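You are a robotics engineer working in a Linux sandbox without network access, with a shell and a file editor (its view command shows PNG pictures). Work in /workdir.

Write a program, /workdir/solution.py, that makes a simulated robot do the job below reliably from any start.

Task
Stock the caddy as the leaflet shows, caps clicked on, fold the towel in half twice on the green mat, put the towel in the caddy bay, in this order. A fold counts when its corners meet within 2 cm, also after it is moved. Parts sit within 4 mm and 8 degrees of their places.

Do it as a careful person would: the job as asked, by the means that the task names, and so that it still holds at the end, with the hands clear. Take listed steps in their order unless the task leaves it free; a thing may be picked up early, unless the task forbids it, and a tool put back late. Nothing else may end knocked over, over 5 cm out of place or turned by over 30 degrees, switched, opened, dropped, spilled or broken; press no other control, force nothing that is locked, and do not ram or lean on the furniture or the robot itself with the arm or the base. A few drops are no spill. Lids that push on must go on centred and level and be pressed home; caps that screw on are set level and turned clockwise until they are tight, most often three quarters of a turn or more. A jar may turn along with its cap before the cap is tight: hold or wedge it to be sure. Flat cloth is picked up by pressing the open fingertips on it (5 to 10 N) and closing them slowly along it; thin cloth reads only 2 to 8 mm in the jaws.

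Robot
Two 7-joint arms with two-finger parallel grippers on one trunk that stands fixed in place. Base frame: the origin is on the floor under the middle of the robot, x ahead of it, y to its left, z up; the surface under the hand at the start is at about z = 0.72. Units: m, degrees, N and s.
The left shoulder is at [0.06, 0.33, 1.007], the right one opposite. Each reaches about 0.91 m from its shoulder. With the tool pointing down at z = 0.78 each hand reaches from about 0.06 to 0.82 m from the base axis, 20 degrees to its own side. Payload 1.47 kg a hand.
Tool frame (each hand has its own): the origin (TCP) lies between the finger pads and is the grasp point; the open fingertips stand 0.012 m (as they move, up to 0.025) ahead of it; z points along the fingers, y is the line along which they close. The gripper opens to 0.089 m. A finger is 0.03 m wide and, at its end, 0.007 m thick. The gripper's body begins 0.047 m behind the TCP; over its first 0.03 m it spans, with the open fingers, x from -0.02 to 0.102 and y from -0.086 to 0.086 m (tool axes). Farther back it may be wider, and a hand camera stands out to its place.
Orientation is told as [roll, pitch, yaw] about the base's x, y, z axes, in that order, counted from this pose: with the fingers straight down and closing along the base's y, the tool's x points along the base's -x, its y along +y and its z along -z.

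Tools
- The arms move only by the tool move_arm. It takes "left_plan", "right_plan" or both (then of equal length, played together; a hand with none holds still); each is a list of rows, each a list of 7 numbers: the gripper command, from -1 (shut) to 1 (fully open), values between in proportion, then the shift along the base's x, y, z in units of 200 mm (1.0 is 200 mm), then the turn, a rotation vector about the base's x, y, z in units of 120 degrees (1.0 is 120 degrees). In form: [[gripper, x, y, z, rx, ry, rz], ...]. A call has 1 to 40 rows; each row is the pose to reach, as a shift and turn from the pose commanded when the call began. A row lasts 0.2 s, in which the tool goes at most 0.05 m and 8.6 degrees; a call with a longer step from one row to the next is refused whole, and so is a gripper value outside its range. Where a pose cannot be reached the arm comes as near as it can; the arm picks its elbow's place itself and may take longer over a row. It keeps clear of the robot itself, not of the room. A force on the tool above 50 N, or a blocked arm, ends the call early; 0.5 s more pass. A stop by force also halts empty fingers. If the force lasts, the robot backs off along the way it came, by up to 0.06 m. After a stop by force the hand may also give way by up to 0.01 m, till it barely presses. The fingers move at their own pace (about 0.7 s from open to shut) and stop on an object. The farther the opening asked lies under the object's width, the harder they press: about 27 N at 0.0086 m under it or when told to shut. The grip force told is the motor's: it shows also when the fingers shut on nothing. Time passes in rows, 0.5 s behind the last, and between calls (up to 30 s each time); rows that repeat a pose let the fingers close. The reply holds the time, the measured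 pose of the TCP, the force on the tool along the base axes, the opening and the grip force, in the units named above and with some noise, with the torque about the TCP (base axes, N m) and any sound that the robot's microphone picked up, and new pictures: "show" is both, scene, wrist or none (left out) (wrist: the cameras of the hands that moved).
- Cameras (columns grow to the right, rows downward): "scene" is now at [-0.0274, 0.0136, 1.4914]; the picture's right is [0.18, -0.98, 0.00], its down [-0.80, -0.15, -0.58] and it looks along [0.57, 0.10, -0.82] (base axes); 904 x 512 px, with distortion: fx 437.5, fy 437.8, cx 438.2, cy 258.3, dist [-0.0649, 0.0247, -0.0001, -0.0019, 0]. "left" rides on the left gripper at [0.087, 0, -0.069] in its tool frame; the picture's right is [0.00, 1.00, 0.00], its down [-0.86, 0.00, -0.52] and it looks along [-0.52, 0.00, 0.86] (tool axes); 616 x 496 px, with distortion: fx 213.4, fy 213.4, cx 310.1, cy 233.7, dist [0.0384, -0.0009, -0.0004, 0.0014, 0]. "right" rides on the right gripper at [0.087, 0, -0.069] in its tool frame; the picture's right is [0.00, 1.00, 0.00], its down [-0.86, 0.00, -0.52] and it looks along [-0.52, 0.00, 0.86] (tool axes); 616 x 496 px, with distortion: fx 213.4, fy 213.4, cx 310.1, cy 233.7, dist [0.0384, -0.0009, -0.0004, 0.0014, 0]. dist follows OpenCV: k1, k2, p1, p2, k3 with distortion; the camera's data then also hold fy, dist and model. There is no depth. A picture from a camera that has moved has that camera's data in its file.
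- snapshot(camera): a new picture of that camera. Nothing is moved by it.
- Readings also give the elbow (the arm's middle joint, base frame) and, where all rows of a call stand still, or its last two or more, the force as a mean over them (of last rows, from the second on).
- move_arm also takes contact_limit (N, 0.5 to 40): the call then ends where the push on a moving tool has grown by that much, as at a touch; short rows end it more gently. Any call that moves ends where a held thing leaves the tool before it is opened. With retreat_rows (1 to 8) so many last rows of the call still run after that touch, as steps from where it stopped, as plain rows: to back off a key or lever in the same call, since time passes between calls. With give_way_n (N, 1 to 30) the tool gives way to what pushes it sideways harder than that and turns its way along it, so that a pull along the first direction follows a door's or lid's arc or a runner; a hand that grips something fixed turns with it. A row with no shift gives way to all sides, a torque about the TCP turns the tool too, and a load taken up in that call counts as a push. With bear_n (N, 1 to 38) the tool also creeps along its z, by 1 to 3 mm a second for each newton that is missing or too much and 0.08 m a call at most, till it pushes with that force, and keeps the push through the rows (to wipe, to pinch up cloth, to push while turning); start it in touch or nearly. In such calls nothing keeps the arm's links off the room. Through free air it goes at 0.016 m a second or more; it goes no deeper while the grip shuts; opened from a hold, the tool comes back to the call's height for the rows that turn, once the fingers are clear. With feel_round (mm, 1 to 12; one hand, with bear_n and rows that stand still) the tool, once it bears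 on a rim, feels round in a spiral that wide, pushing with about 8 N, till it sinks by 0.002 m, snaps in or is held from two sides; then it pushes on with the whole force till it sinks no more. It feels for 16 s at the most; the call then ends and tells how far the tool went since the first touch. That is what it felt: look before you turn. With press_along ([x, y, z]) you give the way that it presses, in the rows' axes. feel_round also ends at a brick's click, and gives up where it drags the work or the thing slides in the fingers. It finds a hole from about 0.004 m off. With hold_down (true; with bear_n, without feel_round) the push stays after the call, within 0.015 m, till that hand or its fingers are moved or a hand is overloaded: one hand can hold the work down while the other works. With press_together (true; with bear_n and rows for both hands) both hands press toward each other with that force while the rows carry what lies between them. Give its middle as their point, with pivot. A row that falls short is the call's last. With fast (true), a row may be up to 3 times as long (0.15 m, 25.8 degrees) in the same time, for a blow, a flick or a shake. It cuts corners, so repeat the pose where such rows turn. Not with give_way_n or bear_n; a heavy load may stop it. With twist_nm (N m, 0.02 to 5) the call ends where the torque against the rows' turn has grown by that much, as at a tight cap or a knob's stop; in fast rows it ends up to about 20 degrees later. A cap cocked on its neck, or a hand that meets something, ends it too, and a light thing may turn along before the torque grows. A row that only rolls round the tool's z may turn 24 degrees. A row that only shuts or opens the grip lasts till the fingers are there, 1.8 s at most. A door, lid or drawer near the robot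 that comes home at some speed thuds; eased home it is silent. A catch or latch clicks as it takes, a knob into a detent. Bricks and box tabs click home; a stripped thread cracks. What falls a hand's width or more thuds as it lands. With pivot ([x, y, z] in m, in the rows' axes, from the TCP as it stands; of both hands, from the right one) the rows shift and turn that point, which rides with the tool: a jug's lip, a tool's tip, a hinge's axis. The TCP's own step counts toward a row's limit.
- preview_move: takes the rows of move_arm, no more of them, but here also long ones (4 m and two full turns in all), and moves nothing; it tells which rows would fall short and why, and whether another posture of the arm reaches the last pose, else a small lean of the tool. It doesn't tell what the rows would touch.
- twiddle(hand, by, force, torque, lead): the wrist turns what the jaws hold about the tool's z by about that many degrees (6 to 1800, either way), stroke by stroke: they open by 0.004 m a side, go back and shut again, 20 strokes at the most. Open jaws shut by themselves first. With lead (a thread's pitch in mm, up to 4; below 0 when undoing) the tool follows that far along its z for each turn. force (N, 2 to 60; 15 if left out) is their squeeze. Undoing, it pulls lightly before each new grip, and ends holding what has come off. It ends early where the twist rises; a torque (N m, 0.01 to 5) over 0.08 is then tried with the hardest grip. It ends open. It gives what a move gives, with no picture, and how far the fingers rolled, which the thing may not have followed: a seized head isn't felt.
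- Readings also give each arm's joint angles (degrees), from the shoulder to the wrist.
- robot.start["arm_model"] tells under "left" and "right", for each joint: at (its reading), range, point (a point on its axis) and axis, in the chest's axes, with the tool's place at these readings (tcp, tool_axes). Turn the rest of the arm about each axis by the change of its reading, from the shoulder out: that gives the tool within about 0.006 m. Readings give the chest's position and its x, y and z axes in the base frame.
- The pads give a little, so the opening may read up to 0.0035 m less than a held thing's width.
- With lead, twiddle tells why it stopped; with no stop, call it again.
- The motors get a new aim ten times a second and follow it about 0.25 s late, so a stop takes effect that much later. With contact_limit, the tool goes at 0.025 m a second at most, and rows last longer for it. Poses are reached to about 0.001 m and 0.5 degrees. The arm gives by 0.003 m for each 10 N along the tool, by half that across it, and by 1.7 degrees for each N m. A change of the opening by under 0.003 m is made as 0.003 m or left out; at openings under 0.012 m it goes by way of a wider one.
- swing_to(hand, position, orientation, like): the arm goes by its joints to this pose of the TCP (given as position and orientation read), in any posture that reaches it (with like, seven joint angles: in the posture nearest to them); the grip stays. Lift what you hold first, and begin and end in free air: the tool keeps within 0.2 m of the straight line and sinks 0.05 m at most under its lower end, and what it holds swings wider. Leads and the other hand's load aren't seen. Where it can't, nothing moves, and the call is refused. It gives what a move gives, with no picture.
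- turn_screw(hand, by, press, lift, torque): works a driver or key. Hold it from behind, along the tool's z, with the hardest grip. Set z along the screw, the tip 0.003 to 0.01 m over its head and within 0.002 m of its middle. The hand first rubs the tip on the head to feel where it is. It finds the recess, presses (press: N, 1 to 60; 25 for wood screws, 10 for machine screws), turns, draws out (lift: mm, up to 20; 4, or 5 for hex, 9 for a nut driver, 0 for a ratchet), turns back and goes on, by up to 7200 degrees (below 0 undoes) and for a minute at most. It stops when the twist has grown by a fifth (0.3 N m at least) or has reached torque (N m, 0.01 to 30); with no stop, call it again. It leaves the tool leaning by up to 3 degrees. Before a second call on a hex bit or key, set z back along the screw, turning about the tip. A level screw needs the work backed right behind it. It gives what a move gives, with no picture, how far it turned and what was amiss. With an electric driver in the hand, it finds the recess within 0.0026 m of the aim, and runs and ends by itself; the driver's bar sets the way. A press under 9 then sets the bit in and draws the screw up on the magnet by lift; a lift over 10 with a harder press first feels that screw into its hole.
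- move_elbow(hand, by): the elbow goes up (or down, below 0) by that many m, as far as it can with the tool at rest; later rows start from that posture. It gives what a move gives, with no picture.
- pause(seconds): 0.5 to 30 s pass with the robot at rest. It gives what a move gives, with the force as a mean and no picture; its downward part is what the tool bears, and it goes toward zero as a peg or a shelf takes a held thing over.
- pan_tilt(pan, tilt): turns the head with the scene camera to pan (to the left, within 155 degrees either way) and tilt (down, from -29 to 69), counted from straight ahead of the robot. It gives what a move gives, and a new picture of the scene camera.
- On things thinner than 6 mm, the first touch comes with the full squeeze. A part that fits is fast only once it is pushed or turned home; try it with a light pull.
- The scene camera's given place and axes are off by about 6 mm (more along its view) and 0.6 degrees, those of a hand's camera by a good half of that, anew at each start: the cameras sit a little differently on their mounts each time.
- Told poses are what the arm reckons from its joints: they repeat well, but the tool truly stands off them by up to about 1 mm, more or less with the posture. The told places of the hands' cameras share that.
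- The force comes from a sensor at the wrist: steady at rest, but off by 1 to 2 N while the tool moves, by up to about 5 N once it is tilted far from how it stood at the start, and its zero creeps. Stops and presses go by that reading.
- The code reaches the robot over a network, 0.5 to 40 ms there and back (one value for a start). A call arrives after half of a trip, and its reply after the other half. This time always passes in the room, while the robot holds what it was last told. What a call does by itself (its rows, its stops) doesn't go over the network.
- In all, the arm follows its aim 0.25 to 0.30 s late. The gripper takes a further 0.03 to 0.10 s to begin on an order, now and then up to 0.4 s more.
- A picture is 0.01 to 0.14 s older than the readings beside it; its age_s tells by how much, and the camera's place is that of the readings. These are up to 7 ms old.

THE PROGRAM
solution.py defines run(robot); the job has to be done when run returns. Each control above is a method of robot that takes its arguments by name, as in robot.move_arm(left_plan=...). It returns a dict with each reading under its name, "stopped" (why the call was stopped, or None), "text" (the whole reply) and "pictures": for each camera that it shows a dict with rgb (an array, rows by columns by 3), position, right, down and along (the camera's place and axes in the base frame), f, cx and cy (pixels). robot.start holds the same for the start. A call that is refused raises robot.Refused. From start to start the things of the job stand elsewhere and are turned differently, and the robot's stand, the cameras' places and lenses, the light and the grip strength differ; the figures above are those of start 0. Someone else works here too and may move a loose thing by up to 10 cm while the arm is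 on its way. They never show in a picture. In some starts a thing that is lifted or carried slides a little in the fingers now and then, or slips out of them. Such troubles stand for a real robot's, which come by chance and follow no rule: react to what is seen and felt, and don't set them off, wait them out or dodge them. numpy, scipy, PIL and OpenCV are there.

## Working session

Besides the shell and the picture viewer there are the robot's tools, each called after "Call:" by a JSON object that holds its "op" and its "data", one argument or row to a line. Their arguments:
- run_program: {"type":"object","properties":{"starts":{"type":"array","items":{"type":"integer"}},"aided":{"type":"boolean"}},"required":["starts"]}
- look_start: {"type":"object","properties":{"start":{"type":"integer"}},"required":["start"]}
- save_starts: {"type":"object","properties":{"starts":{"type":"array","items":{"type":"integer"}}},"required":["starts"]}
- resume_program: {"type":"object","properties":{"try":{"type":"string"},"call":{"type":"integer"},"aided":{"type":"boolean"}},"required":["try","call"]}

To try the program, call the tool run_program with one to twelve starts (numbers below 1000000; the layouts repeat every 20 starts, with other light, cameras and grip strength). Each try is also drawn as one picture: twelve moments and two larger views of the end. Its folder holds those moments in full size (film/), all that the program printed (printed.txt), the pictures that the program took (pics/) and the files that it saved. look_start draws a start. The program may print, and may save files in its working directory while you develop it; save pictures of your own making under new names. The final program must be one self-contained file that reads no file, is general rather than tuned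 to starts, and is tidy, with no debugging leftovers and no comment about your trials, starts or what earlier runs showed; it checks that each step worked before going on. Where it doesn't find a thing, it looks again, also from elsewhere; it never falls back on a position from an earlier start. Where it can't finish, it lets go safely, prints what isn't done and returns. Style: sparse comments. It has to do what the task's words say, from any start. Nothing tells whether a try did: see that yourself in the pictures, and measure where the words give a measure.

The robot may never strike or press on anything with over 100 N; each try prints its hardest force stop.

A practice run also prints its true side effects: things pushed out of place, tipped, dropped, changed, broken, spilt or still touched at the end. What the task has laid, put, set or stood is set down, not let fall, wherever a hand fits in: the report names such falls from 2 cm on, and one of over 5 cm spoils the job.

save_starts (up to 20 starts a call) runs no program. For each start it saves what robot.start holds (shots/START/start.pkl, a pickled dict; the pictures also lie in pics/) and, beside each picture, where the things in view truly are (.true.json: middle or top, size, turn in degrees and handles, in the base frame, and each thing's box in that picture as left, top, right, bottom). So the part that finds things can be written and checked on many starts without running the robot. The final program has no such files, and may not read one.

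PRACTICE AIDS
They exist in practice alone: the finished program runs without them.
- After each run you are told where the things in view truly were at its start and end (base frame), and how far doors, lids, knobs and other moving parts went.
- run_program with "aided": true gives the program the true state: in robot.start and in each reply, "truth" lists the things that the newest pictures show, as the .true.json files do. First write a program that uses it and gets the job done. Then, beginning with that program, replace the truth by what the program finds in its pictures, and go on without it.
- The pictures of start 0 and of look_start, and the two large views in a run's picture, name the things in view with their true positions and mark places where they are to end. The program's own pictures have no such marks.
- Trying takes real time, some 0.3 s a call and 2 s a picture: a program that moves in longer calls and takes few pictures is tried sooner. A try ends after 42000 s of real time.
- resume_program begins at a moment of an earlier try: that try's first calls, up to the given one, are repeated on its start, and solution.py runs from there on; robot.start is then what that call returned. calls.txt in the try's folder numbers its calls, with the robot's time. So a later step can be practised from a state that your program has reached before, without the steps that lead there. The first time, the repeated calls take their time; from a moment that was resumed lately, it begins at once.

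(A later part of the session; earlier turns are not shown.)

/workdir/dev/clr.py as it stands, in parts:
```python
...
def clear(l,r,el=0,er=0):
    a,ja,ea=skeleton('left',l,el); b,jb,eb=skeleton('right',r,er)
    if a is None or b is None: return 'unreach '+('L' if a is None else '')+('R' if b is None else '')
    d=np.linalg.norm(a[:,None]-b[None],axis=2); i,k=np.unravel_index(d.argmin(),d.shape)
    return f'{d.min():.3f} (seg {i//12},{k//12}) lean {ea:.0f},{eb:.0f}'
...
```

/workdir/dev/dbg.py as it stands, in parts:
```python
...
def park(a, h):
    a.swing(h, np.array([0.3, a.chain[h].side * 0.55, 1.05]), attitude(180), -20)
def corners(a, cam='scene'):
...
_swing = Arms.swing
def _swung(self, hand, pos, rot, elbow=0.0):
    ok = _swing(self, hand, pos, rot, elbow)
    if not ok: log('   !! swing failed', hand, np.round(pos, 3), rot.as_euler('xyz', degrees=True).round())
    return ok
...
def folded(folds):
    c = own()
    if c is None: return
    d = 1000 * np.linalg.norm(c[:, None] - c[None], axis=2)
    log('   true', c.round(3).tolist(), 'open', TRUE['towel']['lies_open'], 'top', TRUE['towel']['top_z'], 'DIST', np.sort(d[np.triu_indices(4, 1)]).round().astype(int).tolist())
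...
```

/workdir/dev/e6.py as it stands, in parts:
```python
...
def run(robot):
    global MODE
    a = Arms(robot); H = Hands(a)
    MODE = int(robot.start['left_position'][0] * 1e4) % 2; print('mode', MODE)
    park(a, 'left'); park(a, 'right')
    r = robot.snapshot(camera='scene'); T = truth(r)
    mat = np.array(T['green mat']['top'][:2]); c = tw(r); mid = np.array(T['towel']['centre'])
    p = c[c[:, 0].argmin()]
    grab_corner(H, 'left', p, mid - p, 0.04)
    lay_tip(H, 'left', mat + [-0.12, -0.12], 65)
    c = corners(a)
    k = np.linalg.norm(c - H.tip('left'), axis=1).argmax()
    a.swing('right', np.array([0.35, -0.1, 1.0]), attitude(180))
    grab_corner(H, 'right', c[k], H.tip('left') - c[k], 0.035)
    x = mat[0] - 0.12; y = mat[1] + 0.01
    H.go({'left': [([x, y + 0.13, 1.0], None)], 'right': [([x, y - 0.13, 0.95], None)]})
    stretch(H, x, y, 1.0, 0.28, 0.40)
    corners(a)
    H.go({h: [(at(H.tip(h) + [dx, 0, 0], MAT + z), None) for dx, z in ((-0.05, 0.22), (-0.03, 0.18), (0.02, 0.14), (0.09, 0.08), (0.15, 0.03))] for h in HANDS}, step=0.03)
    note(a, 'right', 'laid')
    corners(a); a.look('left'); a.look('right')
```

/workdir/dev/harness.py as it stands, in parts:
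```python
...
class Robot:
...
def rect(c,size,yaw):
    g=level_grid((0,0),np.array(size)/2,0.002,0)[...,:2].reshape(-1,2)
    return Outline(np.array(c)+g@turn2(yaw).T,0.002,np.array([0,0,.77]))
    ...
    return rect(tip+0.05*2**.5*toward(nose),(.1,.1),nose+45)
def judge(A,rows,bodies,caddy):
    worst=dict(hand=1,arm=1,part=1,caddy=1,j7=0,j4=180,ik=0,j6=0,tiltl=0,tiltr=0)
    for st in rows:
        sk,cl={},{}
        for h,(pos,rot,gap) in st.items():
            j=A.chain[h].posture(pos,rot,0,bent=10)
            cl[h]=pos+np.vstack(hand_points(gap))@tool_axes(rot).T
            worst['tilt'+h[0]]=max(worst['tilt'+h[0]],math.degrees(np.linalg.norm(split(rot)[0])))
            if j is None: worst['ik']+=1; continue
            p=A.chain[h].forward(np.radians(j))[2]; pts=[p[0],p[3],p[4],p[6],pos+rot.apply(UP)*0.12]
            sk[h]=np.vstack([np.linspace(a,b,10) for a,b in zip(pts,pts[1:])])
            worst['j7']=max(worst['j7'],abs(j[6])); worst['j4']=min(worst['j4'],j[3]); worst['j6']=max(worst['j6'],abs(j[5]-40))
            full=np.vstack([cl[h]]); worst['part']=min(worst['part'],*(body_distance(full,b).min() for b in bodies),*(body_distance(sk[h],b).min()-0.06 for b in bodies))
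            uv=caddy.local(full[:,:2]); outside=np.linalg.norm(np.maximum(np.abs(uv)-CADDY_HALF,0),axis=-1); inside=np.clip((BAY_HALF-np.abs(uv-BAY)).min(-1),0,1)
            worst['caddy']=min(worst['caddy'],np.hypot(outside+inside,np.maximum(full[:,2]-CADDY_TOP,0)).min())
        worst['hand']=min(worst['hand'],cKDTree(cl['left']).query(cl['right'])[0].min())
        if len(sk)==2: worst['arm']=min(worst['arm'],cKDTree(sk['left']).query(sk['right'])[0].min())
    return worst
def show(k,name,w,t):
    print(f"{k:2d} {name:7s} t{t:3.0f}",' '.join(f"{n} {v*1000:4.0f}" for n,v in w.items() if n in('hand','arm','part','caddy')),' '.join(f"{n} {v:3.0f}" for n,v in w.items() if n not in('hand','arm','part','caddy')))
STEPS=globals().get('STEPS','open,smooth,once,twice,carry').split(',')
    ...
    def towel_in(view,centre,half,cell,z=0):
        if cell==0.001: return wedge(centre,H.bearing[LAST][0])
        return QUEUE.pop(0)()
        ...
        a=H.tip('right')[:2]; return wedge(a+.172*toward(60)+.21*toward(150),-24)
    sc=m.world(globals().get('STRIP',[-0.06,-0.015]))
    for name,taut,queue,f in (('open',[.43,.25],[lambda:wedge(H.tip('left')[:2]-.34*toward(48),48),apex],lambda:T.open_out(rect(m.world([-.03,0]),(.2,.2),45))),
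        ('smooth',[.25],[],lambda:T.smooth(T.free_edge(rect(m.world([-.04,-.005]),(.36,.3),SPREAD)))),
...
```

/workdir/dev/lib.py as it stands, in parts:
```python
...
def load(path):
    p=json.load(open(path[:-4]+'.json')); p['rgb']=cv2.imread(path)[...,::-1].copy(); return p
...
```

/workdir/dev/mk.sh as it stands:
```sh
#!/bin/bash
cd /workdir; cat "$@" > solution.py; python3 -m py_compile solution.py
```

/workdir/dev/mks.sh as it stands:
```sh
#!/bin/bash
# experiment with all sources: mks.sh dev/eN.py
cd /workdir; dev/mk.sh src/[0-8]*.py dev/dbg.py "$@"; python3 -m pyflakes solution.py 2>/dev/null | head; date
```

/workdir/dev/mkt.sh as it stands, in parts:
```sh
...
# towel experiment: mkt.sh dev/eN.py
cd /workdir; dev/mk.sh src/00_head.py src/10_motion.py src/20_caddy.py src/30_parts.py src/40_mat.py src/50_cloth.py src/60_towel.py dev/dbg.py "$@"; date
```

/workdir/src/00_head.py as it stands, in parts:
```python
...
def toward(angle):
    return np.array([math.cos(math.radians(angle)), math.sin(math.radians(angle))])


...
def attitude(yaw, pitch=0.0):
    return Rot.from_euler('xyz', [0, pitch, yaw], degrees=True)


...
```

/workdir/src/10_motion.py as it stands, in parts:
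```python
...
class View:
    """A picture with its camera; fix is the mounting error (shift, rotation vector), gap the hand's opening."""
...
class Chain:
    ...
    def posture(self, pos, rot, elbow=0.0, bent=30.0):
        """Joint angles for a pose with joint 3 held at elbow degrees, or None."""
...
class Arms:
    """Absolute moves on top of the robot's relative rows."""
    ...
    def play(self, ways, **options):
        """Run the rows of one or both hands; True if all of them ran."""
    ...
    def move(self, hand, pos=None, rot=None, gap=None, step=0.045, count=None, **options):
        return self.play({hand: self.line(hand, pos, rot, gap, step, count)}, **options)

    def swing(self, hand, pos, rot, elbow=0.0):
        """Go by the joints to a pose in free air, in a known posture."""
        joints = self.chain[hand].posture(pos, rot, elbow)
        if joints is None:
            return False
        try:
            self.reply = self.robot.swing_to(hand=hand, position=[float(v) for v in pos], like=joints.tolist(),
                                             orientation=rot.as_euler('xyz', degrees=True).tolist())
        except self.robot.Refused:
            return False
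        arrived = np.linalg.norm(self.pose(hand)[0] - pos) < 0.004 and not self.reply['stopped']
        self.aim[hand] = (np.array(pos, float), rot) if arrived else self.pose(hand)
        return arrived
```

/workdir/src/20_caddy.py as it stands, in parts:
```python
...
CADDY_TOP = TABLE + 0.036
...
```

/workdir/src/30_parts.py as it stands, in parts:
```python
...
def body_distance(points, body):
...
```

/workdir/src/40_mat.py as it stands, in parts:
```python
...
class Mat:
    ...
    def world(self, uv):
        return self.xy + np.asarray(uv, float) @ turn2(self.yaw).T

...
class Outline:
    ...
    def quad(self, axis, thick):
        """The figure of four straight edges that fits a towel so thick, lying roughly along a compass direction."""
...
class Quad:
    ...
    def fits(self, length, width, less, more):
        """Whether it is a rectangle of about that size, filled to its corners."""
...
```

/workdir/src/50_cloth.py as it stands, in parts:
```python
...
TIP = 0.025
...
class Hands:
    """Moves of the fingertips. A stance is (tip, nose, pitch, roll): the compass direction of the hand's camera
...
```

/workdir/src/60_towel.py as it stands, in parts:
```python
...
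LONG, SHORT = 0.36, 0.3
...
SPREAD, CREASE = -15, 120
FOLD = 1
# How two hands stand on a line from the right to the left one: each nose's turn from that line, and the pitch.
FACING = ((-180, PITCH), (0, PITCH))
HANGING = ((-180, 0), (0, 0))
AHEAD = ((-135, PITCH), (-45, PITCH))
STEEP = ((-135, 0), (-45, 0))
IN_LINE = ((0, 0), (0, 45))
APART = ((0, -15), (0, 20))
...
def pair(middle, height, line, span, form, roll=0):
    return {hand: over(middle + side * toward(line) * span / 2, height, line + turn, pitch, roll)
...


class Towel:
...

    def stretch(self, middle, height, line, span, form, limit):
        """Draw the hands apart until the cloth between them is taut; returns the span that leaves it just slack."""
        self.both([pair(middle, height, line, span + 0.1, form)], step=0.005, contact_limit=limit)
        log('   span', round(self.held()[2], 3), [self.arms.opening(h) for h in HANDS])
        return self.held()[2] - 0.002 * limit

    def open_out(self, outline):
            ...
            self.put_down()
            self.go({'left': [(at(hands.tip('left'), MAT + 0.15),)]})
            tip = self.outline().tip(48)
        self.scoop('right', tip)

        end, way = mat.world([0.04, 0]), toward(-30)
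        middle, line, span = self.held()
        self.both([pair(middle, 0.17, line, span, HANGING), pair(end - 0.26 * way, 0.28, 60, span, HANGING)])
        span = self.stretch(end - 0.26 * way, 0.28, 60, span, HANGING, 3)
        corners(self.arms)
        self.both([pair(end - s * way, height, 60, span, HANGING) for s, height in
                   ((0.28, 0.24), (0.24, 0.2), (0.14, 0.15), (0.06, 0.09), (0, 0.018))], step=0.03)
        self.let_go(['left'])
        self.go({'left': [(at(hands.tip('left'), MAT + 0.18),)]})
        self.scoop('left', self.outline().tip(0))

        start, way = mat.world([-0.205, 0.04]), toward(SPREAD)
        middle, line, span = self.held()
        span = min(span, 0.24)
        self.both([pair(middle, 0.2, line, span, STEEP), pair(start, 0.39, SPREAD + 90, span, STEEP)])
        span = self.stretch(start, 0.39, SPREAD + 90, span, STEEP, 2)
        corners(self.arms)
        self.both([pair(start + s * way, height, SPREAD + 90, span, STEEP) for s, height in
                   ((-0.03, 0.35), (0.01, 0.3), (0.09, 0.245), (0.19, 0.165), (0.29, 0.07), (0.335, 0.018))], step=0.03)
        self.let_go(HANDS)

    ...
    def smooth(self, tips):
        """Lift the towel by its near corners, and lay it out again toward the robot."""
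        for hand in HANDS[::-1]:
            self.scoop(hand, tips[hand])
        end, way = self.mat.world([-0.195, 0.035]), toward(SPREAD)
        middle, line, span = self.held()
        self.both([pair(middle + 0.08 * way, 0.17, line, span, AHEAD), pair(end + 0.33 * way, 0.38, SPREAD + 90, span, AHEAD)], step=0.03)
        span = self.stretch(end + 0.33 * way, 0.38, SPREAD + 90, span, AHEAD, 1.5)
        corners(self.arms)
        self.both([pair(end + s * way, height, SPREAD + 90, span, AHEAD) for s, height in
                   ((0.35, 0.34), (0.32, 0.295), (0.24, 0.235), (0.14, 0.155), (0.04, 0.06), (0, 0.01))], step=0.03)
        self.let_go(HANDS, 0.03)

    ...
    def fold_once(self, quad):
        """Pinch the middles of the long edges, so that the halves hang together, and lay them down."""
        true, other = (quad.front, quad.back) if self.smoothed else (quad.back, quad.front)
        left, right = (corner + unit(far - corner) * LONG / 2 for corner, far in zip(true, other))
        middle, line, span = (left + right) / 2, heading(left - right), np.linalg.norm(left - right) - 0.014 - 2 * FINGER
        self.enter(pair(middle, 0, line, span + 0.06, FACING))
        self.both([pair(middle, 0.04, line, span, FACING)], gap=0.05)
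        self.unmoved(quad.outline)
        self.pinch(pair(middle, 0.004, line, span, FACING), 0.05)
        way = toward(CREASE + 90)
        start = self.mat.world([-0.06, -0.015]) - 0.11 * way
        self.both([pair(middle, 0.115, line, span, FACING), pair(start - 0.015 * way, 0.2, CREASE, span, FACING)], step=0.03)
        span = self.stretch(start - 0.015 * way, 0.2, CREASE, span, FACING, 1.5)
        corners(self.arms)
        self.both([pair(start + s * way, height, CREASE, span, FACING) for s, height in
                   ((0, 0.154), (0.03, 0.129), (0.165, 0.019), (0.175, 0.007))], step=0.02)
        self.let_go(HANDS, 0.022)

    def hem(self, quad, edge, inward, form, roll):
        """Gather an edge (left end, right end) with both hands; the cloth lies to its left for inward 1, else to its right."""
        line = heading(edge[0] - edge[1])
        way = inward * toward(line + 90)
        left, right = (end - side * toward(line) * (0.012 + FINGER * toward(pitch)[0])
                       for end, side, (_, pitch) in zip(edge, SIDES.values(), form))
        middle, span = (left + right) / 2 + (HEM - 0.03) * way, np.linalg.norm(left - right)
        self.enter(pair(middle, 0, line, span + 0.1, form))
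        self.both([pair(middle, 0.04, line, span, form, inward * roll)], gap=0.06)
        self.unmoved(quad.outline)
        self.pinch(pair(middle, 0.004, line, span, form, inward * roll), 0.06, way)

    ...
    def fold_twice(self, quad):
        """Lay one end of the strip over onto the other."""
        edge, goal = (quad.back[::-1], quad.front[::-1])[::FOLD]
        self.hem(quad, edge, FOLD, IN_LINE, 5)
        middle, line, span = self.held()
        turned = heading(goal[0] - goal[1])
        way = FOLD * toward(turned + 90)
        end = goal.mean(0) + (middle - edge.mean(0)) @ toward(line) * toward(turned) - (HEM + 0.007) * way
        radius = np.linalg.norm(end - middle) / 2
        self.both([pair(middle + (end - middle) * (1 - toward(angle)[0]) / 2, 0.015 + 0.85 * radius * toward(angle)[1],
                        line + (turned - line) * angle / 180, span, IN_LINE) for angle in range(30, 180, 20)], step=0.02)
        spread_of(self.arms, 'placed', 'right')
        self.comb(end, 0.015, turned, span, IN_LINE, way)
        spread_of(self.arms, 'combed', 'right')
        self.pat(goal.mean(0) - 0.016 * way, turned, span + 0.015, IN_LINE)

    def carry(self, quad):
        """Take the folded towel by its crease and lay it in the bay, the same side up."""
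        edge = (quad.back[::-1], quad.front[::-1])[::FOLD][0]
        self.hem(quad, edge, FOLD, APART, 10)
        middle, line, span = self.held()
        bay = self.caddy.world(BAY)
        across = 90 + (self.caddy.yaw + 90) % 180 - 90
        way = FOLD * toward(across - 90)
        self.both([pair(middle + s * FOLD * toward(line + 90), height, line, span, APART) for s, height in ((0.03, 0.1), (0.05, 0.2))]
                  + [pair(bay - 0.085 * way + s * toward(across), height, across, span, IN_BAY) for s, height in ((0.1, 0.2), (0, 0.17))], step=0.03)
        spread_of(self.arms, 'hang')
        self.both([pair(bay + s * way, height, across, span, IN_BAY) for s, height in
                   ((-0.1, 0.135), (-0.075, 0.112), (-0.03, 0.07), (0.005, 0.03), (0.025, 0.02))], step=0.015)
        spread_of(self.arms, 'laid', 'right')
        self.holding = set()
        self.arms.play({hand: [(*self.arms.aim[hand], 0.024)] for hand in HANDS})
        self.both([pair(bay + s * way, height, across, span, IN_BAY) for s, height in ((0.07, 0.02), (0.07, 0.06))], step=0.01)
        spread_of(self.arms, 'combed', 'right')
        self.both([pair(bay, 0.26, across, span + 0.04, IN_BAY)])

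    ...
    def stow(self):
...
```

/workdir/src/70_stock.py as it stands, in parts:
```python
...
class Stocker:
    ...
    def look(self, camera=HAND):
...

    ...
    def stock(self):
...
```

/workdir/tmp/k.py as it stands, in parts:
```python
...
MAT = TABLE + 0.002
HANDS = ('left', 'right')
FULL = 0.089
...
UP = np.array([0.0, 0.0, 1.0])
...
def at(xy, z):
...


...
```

```bash
cd /workdir && python3 - <<'E'
s=open('dev/harness.py').read()
s=s.replace("""            full=np.vstack([cl[h]]); worst['part']=min(worst['part'],*(body_distance(full,b).min() for b in bodies),*(body_distance(sk[h],b).min()-0.06 for b in bodies))
""","""            full=cl[h]; tip=pos-rot.apply(UP)*TIP-at(m.xy,MAT); tag=h[0]+str((tip*100).round().astype(int).tolist()).replace(' ','')
            v=min(*(body_distance(full,b).min() for b in bodies),*(body_distance(sk[h][:31],b).min()-0.06 for b in bodies))
            if v<worst['part']: worst['part']=v; WHERE['part']=tag
""").replace("""worst['caddy']=min(worst['caddy'],np.hypot(outside+inside,np.maximum(full[:,2]-CADDY_TOP,0)).min())""","""v=np.hypot(outside+inside,np.maximum(full[:,2]-CADDY_TOP,0)).min()
            if v<worst['caddy']: worst['caddy']=v; WHERE['caddy']=tag""").replace("if j is None: worst['ik']+=1; continue","if j is None: worst['ik']+=1; WHERE['ik']=h[0]+str(((pos-at(m.xy,MAT))*100).round().astype(int).tolist()); continue")
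s=s.replace("def judge(A,rows,bodies,caddy):\n","WHERE={}\ndef judge(A,rows,bodies,caddy):\n    WHERE.clear()\n")
s=s.replace("if n not in('hand','arm','part','caddy')))","if n not in('hand','arm','part','caddy')),*(f'{n}@{v}' for n,v in WHERE.items() if n=='ik' or w[n]<0.03))")
s=s.replace("rect(m.world([-.03,0]),(.2,.2),45)","rect(m.world([-.03,0.03]),(.2,.2),30)")
open('dev/harness.py','w').write(s)
E
python3 dev/harness.py "STEPS='open,twice,carry'" 0 6 9 10 14; echo; python3 dev/harness.py "STEPS='twice,carry'" FOLD=-1 0 6 9 10 14
```

```text
 0 open    t 76 hand   56 arm  172 part  159 caddy    0 j7 159 j4  51 ik   0 j6  65 tiltl  25 tiltr  25 caddy@r[6,-21,4]
 0 twice   t 35 hand   85 arm  166 part  180 caddy    7 j7 139 j4  45 ik   0 j6  40 tiltl   5 tiltr  46 caddy@r[-5,-17,1]
 0 carry   t 35 hand   25 arm  160 part    3 caddy   15 j7  92 j4  57 ik   0 j6  54 tiltl  25 tiltr  27 part@r[15,-39,2] caddy@l[11,-26,3]
 6 open    t 77 hand   51 arm  232 part  170 caddy    0 j7 134 j4  44 ik   3 j6  71 tiltl  25 tiltr  25 caddy@r[8,-21,2] ik@l[-13, 7, 4]
 6 twice   t 35 hand   66 arm  222 part  196 caddy    8 j7 124 j4  58 ik   0 j6  72 tiltl  20 tiltr  45 caddy@r[-5,-17,1]
 6 carry   t 35 hand   23 arm  181 part   13 caddy   10 j7 115 j4  41 ik   0 j6  50 tiltl  42 tiltr  22 part@r[14,-39,2] caddy@l[14,-26,3]
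 9 open    t 76 hand   51 arm  203 part    4 caddy    6 j7 150 j4  52 ik   0 j6  64 tiltl  25 tiltr  25 part@r[6,-22,3] caddy@r[6,-22,3]
 9 twice   t 35 hand   85 arm  198 part   39 caddy   24 j7 164 j4  68 ik   0 j6  74 tiltl   5 tiltr  45 caddy@r[-5,-17,1]
 9 carry   t 36 hand   26 arm  182 part    0 caddy   12 j7 115 j4  50 ik   0 j6  52 tiltl  33 tiltr  22 part@l[4,-43,8] caddy@l[14,-44,3]
10 open    t 77 hand   63 arm  224 part  159 caddy    0 j7 149 j4  51 ik   0 j6  65 tiltl  25 tiltr  25 caddy@r[8,-21,2]
10 twice   t 35 hand   85 arm  184 part  200 caddy   25 j7 131 j4  52 ik   0 j6  60 tiltl  13 tiltr  45 caddy@r[-5,-17,1]
10 carry   t 35 hand   28 arm  170 part   10 caddy   13 j7  99 j4  50 ik   0 j6  53 tiltl  35 tiltr  27 part@r[16,-40,2] caddy@l[16,-27,3]
14 open    t 76 hand   51 arm  232 part  231 caddy   38 j7 137 j4  55 ik   1 j6  70 tiltl  25 tiltr  25 ik@l[-13, 7, 6]
14 twice   t 35 hand   84 arm  223 part  254 caddy   44 j7 132 j4  57 ik   0 j6  76 tiltl  12 tiltr  45
14 carry   t 35 hand   24 arm  181 part    8 caddy    9 j7 119 j4  40 ik   0 j6  60 tiltl  42 tiltr  22 part@r[15,-45,2] caddy@l[14,-33,3]

 0 twice   t 35 hand   85 arm  128 part  151 caddy    0 j7 131 j4  53 ik   0 j6  40 tiltl   5 tiltr  45 caddy@r[-4,-19,3]
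 0 carry   t 34 hand   31 arm  168 part   28 caddy   15 j7  93 j4  57 ik   0 j6  55 tiltl  25 tiltr  22 part@r[9,-39,5] caddy@l[6,-26,3]
 6 twice   t 35 hand   61 arm  217 part  167 caddy    0 j7 126 j4  57 ik   0 j6  71 tiltl  15 tiltr  45 caddy@r[-3,-20,3]
 6 carry   t 35 hand   20 arm  179 part   28 caddy   14 j7 113 j4  42 ik   0 j6  44 tiltl  48 tiltr  22 part@r[9,-40,5] caddy@l[4,-27,3]
 9 twice   t 35 hand   85 arm  171 part   15 caddy    5 j7 155 j4  79 ik   0 j6  40 tiltl   5 tiltr  45 part@r[-3,-20,3] caddy@r[-3,-20,3]
 9 carry   t 35 hand   27 arm  185 part  -45 caddy   15 j7 115 j4  51 ik   0 j6  53 tiltl  39 tiltr  22 part@l[0,-43,3] caddy@l[5,-43,3]
10 twice   t 35 hand   80 arm  187 part  170 caddy    0 j7 125 j4  56 ik   0 j6  40 tiltl   6 tiltr  45 caddy@r[-3,-20,3]
10 carry   t 35 hand   26 arm  179 part   28 caddy   15 j7  99 j4  50 ik   0 j6  49 tiltl  41 tiltr  35 part@r[7,-40,2] caddy@l[7,-27,3]
14 twice   t 35 hand   77 arm  227 part  226 caddy   35 j7 142 j4  56 ik   0 j6  75 tiltl   7 tiltr  45
14 carry   t 35 hand   25 arm  183 part   28 caddy   14 j7 116 j4  41 ik   0 j6  55 tiltl  49 tiltr  22 part@r[9,-46,5] caddy@l[5,-33,3]
```

```bash
cd /workdir && python3 - <<'E'
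s=open('src/60_towel.py').read()
s=s.replace('''    def stretch(self, middle, height, line, span, form, limit):''','''    def stretch(self, middle, height, line, most, form, limit):''').replace("pair(middle, height, line, span + 0.1, form)], step=0.005","pair(middle, height, line, most, form)], step=0.005")
s=s.replace("0.28, 60, span, HANGING, 3)","0.28, 60, 0.46, HANGING, 3)").replace("0.39, SPREAD + 90, span, STEEP, 2)\n","0.39, SPREAD + 90, 0.35, STEEP, 2)\n        start += toward(SPREAD + 90) * (span - 0.25) / 2\n")
s=s.replace("0.38, SPREAD + 90, span, AHEAD, 1.5)","0.38, SPREAD + 90, SHORT, AHEAD, 1.5)").replace("0.2, CREASE, span, FACING, 1.5)","0.2, CREASE, SHORT, FACING, 1.5)")
s=s.replace("FOLD = 1\n","").replace("self.mat.world([-0.06, -0.015])","self.mat.world([-0.06, -0.005])")
s=s.replace("edge, goal = (quad.back[::-1], quad.front[::-1])[::FOLD]","edge, goal = quad.back[::-1], quad.front[::-1]")
s=s.replace("        edge = (quad.back[::-1], quad.front[::-1])[::FOLD][0]\n        self.hem(quad, edge, FOLD, APART, 10)","        self.hem(quad, APART, 10)")
s=s.replace("self.hem(quad, edge, FOLD, IN_LINE, 5)","self.hem(quad, IN_LINE, 5)")
s=s.replace('''    def hem(self, quad, edge, inward, form, roll):
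        """Gather an edge (left end, right end) with both hands; the cloth lies to its left for inward 1, else to its right."""
        line''','''    def hem(self, quad, form, roll):
        """Gather the back edge with both hands, all layers together, leaving the rest as it lies."""
        edge = quad.back[::-1]
        line''').replace("inward * toward(line + 90)","toward(line + 90)").replace("inward * roll","roll")
s=s.replace("FOLD * ","").replace("across = 90 + (self.caddy.yaw + 90) % 180 - 90","across = (self.caddy.yaw + 90) % 180")
s=s.replace("for s, height in ((0.07, 0.02), (0.07, 0.06))], step=0.01)","for s, height in ((0.028, 0.035), (0.025, 0.07))], step=0.015)")
s=s.replace("self.arms.play({hand: [(*self.arms.aim[hand], 0.024)] for hand in HANDS})","self.arms.play({hand: [(*self.arms.aim[hand], 0.03)] for hand in HANDS})")
open('src/60_towel.py','w').write(s)
s=open('src/10_motion.py').read()
s=s.replace('''    def swing(self, hand, pos, rot, elbow=0.0):
        """Go by the joints to a pose in free air, in a known posture."""
        joints = self.chain[hand].posture(pos, rot, elbow)
''','''    def swing(self, hand, pos, rot):
        """Go by the joints to a pose in free air, in a known posture."""
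        postures = (self.chain[hand].posture(pos, rot, elbow) for elbow in (0, -20, 20))
        joints = next((joints for joints in postures if joints is not None), None)
''')
open('src/10_motion.py','w').write(s)
s=open('dev/dbg.py').read()
s=s.replace("def _swung(self, hand, pos, rot, elbow=0.0):\n    ok = _swing(self, hand, pos, rot, elbow)","def _swung(self, hand, pos, rot):\n    ok = _swing(self, hand, pos, rot)").replace(", attitude(180), -20)",", attitude(180))")
open('dev/dbg.py','w').write(s)
s=open('dev/harness.py').read()
s=s.replace("FOLD*","").replace("[-0.06,-0.015]","[-0.06,-0.005]")
open('dev/harness.py','w').write(s)
E
grep -n "FOLD" src/60_towel.py; python3 dev/harness.py "STEPS='open,once,twice,carry'" 0 6 9 10 ; for f in "((-180,0),(0,50))" "((-180,-10),(0,58))" "((-135,0),(0,45))" "((-90,0),(0,30))"; do echo $f; python3 dev/harness.py "STEPS='carry'" "APART=((-180,15),(0,45))" "IN_BAY=$f" 9; done
```

```text
 0 open    t 78 hand   53 arm  167 part  178 caddy    5 j7 159 j4  54 ik   0 j6  65 tiltl  25 tiltr  25 caddy@r[7,-17,3]
 0 once    t 32 hand  125 arm  364 part  169 caddy   27 j7 143 j4  46 ik   0 j6  55 tiltl  25 tiltr  49 caddy@r[-4,-16,3]
 0 twice   t 35 hand   85 arm  159 part  189 caddy   16 j7 136 j4  42 ik   0 j6  40 tiltl   5 tiltr  48 caddy@r[-5,-16,1]
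 0 carry   t 34 hand   25 arm  154 part   20 caddy   15 j7  92 j4  56 ik   0 j6  54 tiltl  25 tiltr  29 part@r[11,-39,2] caddy@l[11,-26,3]
 6 open    t 78 hand   51 arm  232 part  204 caddy   16 j7 135 j4  44 ik   3 j6  71 tiltl  25 tiltr  25 caddy@r[7,-17,3] ik@l[-14, 6, 5]
 6 once    t 32 hand  121 arm  360 part  186 caddy   40 j7 125 j4  53 ik   0 j6  51 tiltl  25 tiltr  41
 6 twice   t 35 hand   68 arm  220 part  205 caddy   13 j7 126 j4  58 ik   0 j6  72 tiltl  19 tiltr  45 caddy@r[-5,-16,1]
 6 carry   t 34 hand   23 arm  181 part   21 caddy   11 j7 115 j4  50 ik   0 j6  50 tiltl  35 tiltr  22 part@r[10,-39,2] caddy@l[9,-27,3]
 9 open    t 78 hand   51 arm  203 part   41 caddy   43 j7 151 j4  52 ik   0 j6  64 tiltl  25 tiltr  25
 9 once    t 32 hand  120 arm  359 part   35 caddy   53 j7 139 j4  55 ik   0 j6  48 tiltl  25 tiltr  38
 9 twice   t 35 hand   85 arm  196 part   43 caddy   29 j7 162 j4  69 ik   0 j6  40 tiltl   5 tiltr  45 caddy@r[-5,-16,1]
 9 carry   t 35 hand   26 arm  179 part    0 caddy   14 j7 115 j4  54 ik   0 j6  52 tiltl  29 tiltr  22 part@l[4,-43,8] caddy@l[10,-44,3]
10 open    t 78 hand   60 arm  224 part  176 caddy   16 j7 150 j4  50 ik   0 j6  65 tiltl  25 tiltr  30 caddy@r[7,-17,3]
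10 once    t 32 hand  126 arm  366 part  180 caddy   44 j7 133 j4  25 ik   0 j6  59 tiltl  25 tiltr  59
10 twice   t 35 hand   85 arm  181 part  209 caddy   31 j7 128 j4  46 ik   0 j6  60 tiltl  12 tiltr  45
10 carry   t 34 hand   29 arm  166 part   19 caddy   14 j7  99 j4  52 ik   0 j6  53 tiltl  30 tiltr  29 part@r[12,-40,2] caddy@l[12,-27,3]
((-180,0),(0,50))
 9 carry   t 35 hand   27 arm  225 part  -17 caddy    6 j7 168 j4  55 ik  14 j6  52 tiltl  20 tiltr  50 part@l[10,-43,2] caddy@r[9,-57,3] ik@l[-2, 7, 6]
((-180,-10),(0,58))
 9 carry   t 35 hand   30 arm  225 part  -14 caddy    3 j7 168 j4  55 ik  14 j6  55 tiltl  22 tiltr  58 part@l[10,-43,2] caddy@r[9,-57,3] ik@l[-2, 7, 6]
((-135,0),(0,45))
 9 carry   t 35 hand   22 arm  225 part  -17 caddy    1 j7 168 j4  55 ik  14 j6  52 tiltl  20 tiltr  46 part@l[10,-43,2] caddy@l[10,-43,2] ik@l[-2, 7, 6]
((-90,0),(0,30))
 9 carry   t 35 hand   21 arm  202 part  -17 caddy    3 j7 168 j4  55 ik  14 j6  52 tiltl  20 tiltr  46 part@l[10,-43,2] caddy@l[10,-43,2] ik@l[-2, 7, 6]
```

```bash
cd /workdir && cat > dev/t_quad.py <<'E'
exec(open('/workdir/dev/lib.py').read())
log=print
fix=np.array([0.0047, -0.0034, 0.0051, -0.0057, -0.0015, -0.0062])
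m=Mat(0.5603, 0.2494, 0, 0.46, 0.40)
for run,ax,th,size in (('013_start2',-15,0,(.36,.3)),('027_start2',120,.004,(.3,.18)),('028_start2',120,.008,(.15,.18)),('029_start2',120,.008,(.15,.18))):
    fs=sorted(glob.glob(f'/workdir/runs/{run}/pics/*scene.png'))
    for f in (fs[0],fs[-1]) if run[:3]=='028' else fs[-1:]:
        o=towel_in(View(load(f),fix),m.world([0,-.12]),(.3,.36),.002); t=time.time(); q=o.quad(ax,th); print(f[14:],round(time.time()-t,3),q.axis,q.fits(*size,.018,.018))
E
python3 dev/t_quad.py; tail -n1 runs/013_start2/log.txt runs/028_start2/log.txt runs/029_start2/log.txt; grep -h towel runs/027_start2/log.txt | head -5
cat > dev/e30.py <<'E'

import traceback
_advance = Towel.advance
STATES = []
def _adv(self):
    STATES.append(dict(t=self.arms.reply['time_s'], mat=[*self.mat.xy, self.mat.yaw, *(2 * self.mat.half)], caddy=[*self.caddy.xy, self.caddy.yaw],
                       fix={k: v.tolist() for k, v in self.arms.fix.items()}, folds=self.folds, smoothed=self.smoothed))
    pickle.dump(STATES, open('states.pkl', 'wb'))
    return _advance(self)
Towel.advance = _adv

def run(robot):
    a = Arms(robot); H = Hands(a)
    H.park('left')
    S = Stocker(a, H)
    try:
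        S.stock()
    except Failed as e:
        print('FAILED', e); log('FAILED', e)
    except Exception:
        log(traceback.format_exc()); print('CRASH in stock')
    log('STOCKED', a.reply['time_s'])
    a.move('right', at(a.aim['right'][0], 1.0), gap=FULL)
    H.park('right')
    try:
        Towel(a, H, S.caddy, list(S.bodies.values())).stow()
    except Failed as e:
        print('FAILED', e); log('FAILED', e)
    except Exception:
        log(traceback.format_exc()); print('CRASH in towel')
    a.look('scene'); log('END', a.reply['time_s']); folded(2)
E
dev/mks.sh dev/e30.py
```

```text
   quad [[0.688, 0.366], [0.342, 0.396], [0.342, 0.097], [0.688, 0.097]] sides [0.347 0.299 0.346 0.269] skew 0.019 gaps [0.001 0.013 0.002 0.008] filled 1.009
013_start2/pics/102_scene.png 0.006 -2.4767105722965064 False
   quad [[0.358, 0.322], [0.499, 0.062], [0.653, 0.144], [0.513, 0.407]] sides [0.296 0.175 0.298 0.177] skew 0.000 gaps [0.009 0.006 0.001 0.006] filled 1.021
027_start2/pics/151_scene.png 0.004 118.33913292495794 True
   quad [[0.358, 0.322], [0.499, 0.063], [0.65, 0.144], [0.51, 0.404]] sides [0.295 0.172 0.296 0.173] skew 0.000 gaps [0.008 0.005 0.001 0.003] filled 1.049
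028_start2/pics/131_scene.png 0.004 118.39205190801707 False
   quad [[0.36, 0.323], [0.419, 0.204], [0.582, 0.285], [0.519, 0.41]] sides [0.132 0.182 0.14  0.181] skew 0.003 gaps [0.003 0.005 0.002 0.01 ] filled 1.037
028_start2/pics/163_scene.png 0.002 116.71167457701287 True
   quad [[0.348, 0.337], [0.42, 0.204], [0.579, 0.284], [0.508, 0.417]] sides [0.151 0.179 0.151 0.179] skew 0.007 gaps [0.014 0.004 0.002 0.003] filled 1.045
029_start2/pics/169_scene.png 0.002 118.3279849763246 True
==> runs/013_start2/log.txt <==
   towel [[0.697, 0.362, 0.723], [0.694, 0.101, 0.74], [0.342, 0.095, 0.723], [0.353, 0.394, 0.723]] open 0.93 top 0.74 sides [0.345 0.262 0.352 0.299]

==> runs/028_start2/log.txt <==
parked mean [0.521 0.374 0.741] rel [[-10, 30, -15], [7, -27, 23], [14, -33, 9], [-13, 31, -16]] max xy 69 3d 74 open 0.24 top 0.764 o 0.0704 0.0695

==> runs/029_start2/log.txt <==
parked mean [0.507 0.41  0.728] rel [[4, -4, -4], [-8, 9, -5], [2, -1, 15], [1, -3, -5]] max xy 18 3d 24 open 0.27 top 0.746 o 0.0499 0.0499
   towel [[0.687, 0.38, 0.723], [0.667, 0.087, 0.733], [0.38, 0.084, 0.723], [0.376, 0.382, 0.723]] open 0.86 top 0.776 sides [0.311 0.294 0.287 0.298]
   towel [[0.551, 0.427, 0.763], [0.707, 0.184, 0.774], [0.701, 0.174, 0.772], [0.549, 0.427, 0.762]] open 0.09 top 0.942 sides [0.002 0.289 0.012 0.295]
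   towel [[0.512, 0.405, 0.727], [0.65, 0.145, 0.735], [0.653, 0.144, 0.726], [0.508, 0.405, 0.726]] open 0.48 top 0.754 sides [0.004 0.294 0.01  0.299]
   towel [[0.512, 0.405, 0.726], [0.65, 0.146, 0.734], [0.653, 0.144, 0.725], [0.508, 0.405, 0.725]] open 0.51 top 0.735 sides [0.004 0.294 0.01  0.299]
   towel [[0.512, 0.405, 0.726], [0.65, 0.146, 0.734], [0.653, 0.144, 0.725], [0.508, 0.405, 0.725]] open 0.51 top 0.735 sides [0.004 0.294 0.01  0.299]
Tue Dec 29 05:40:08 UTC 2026
```

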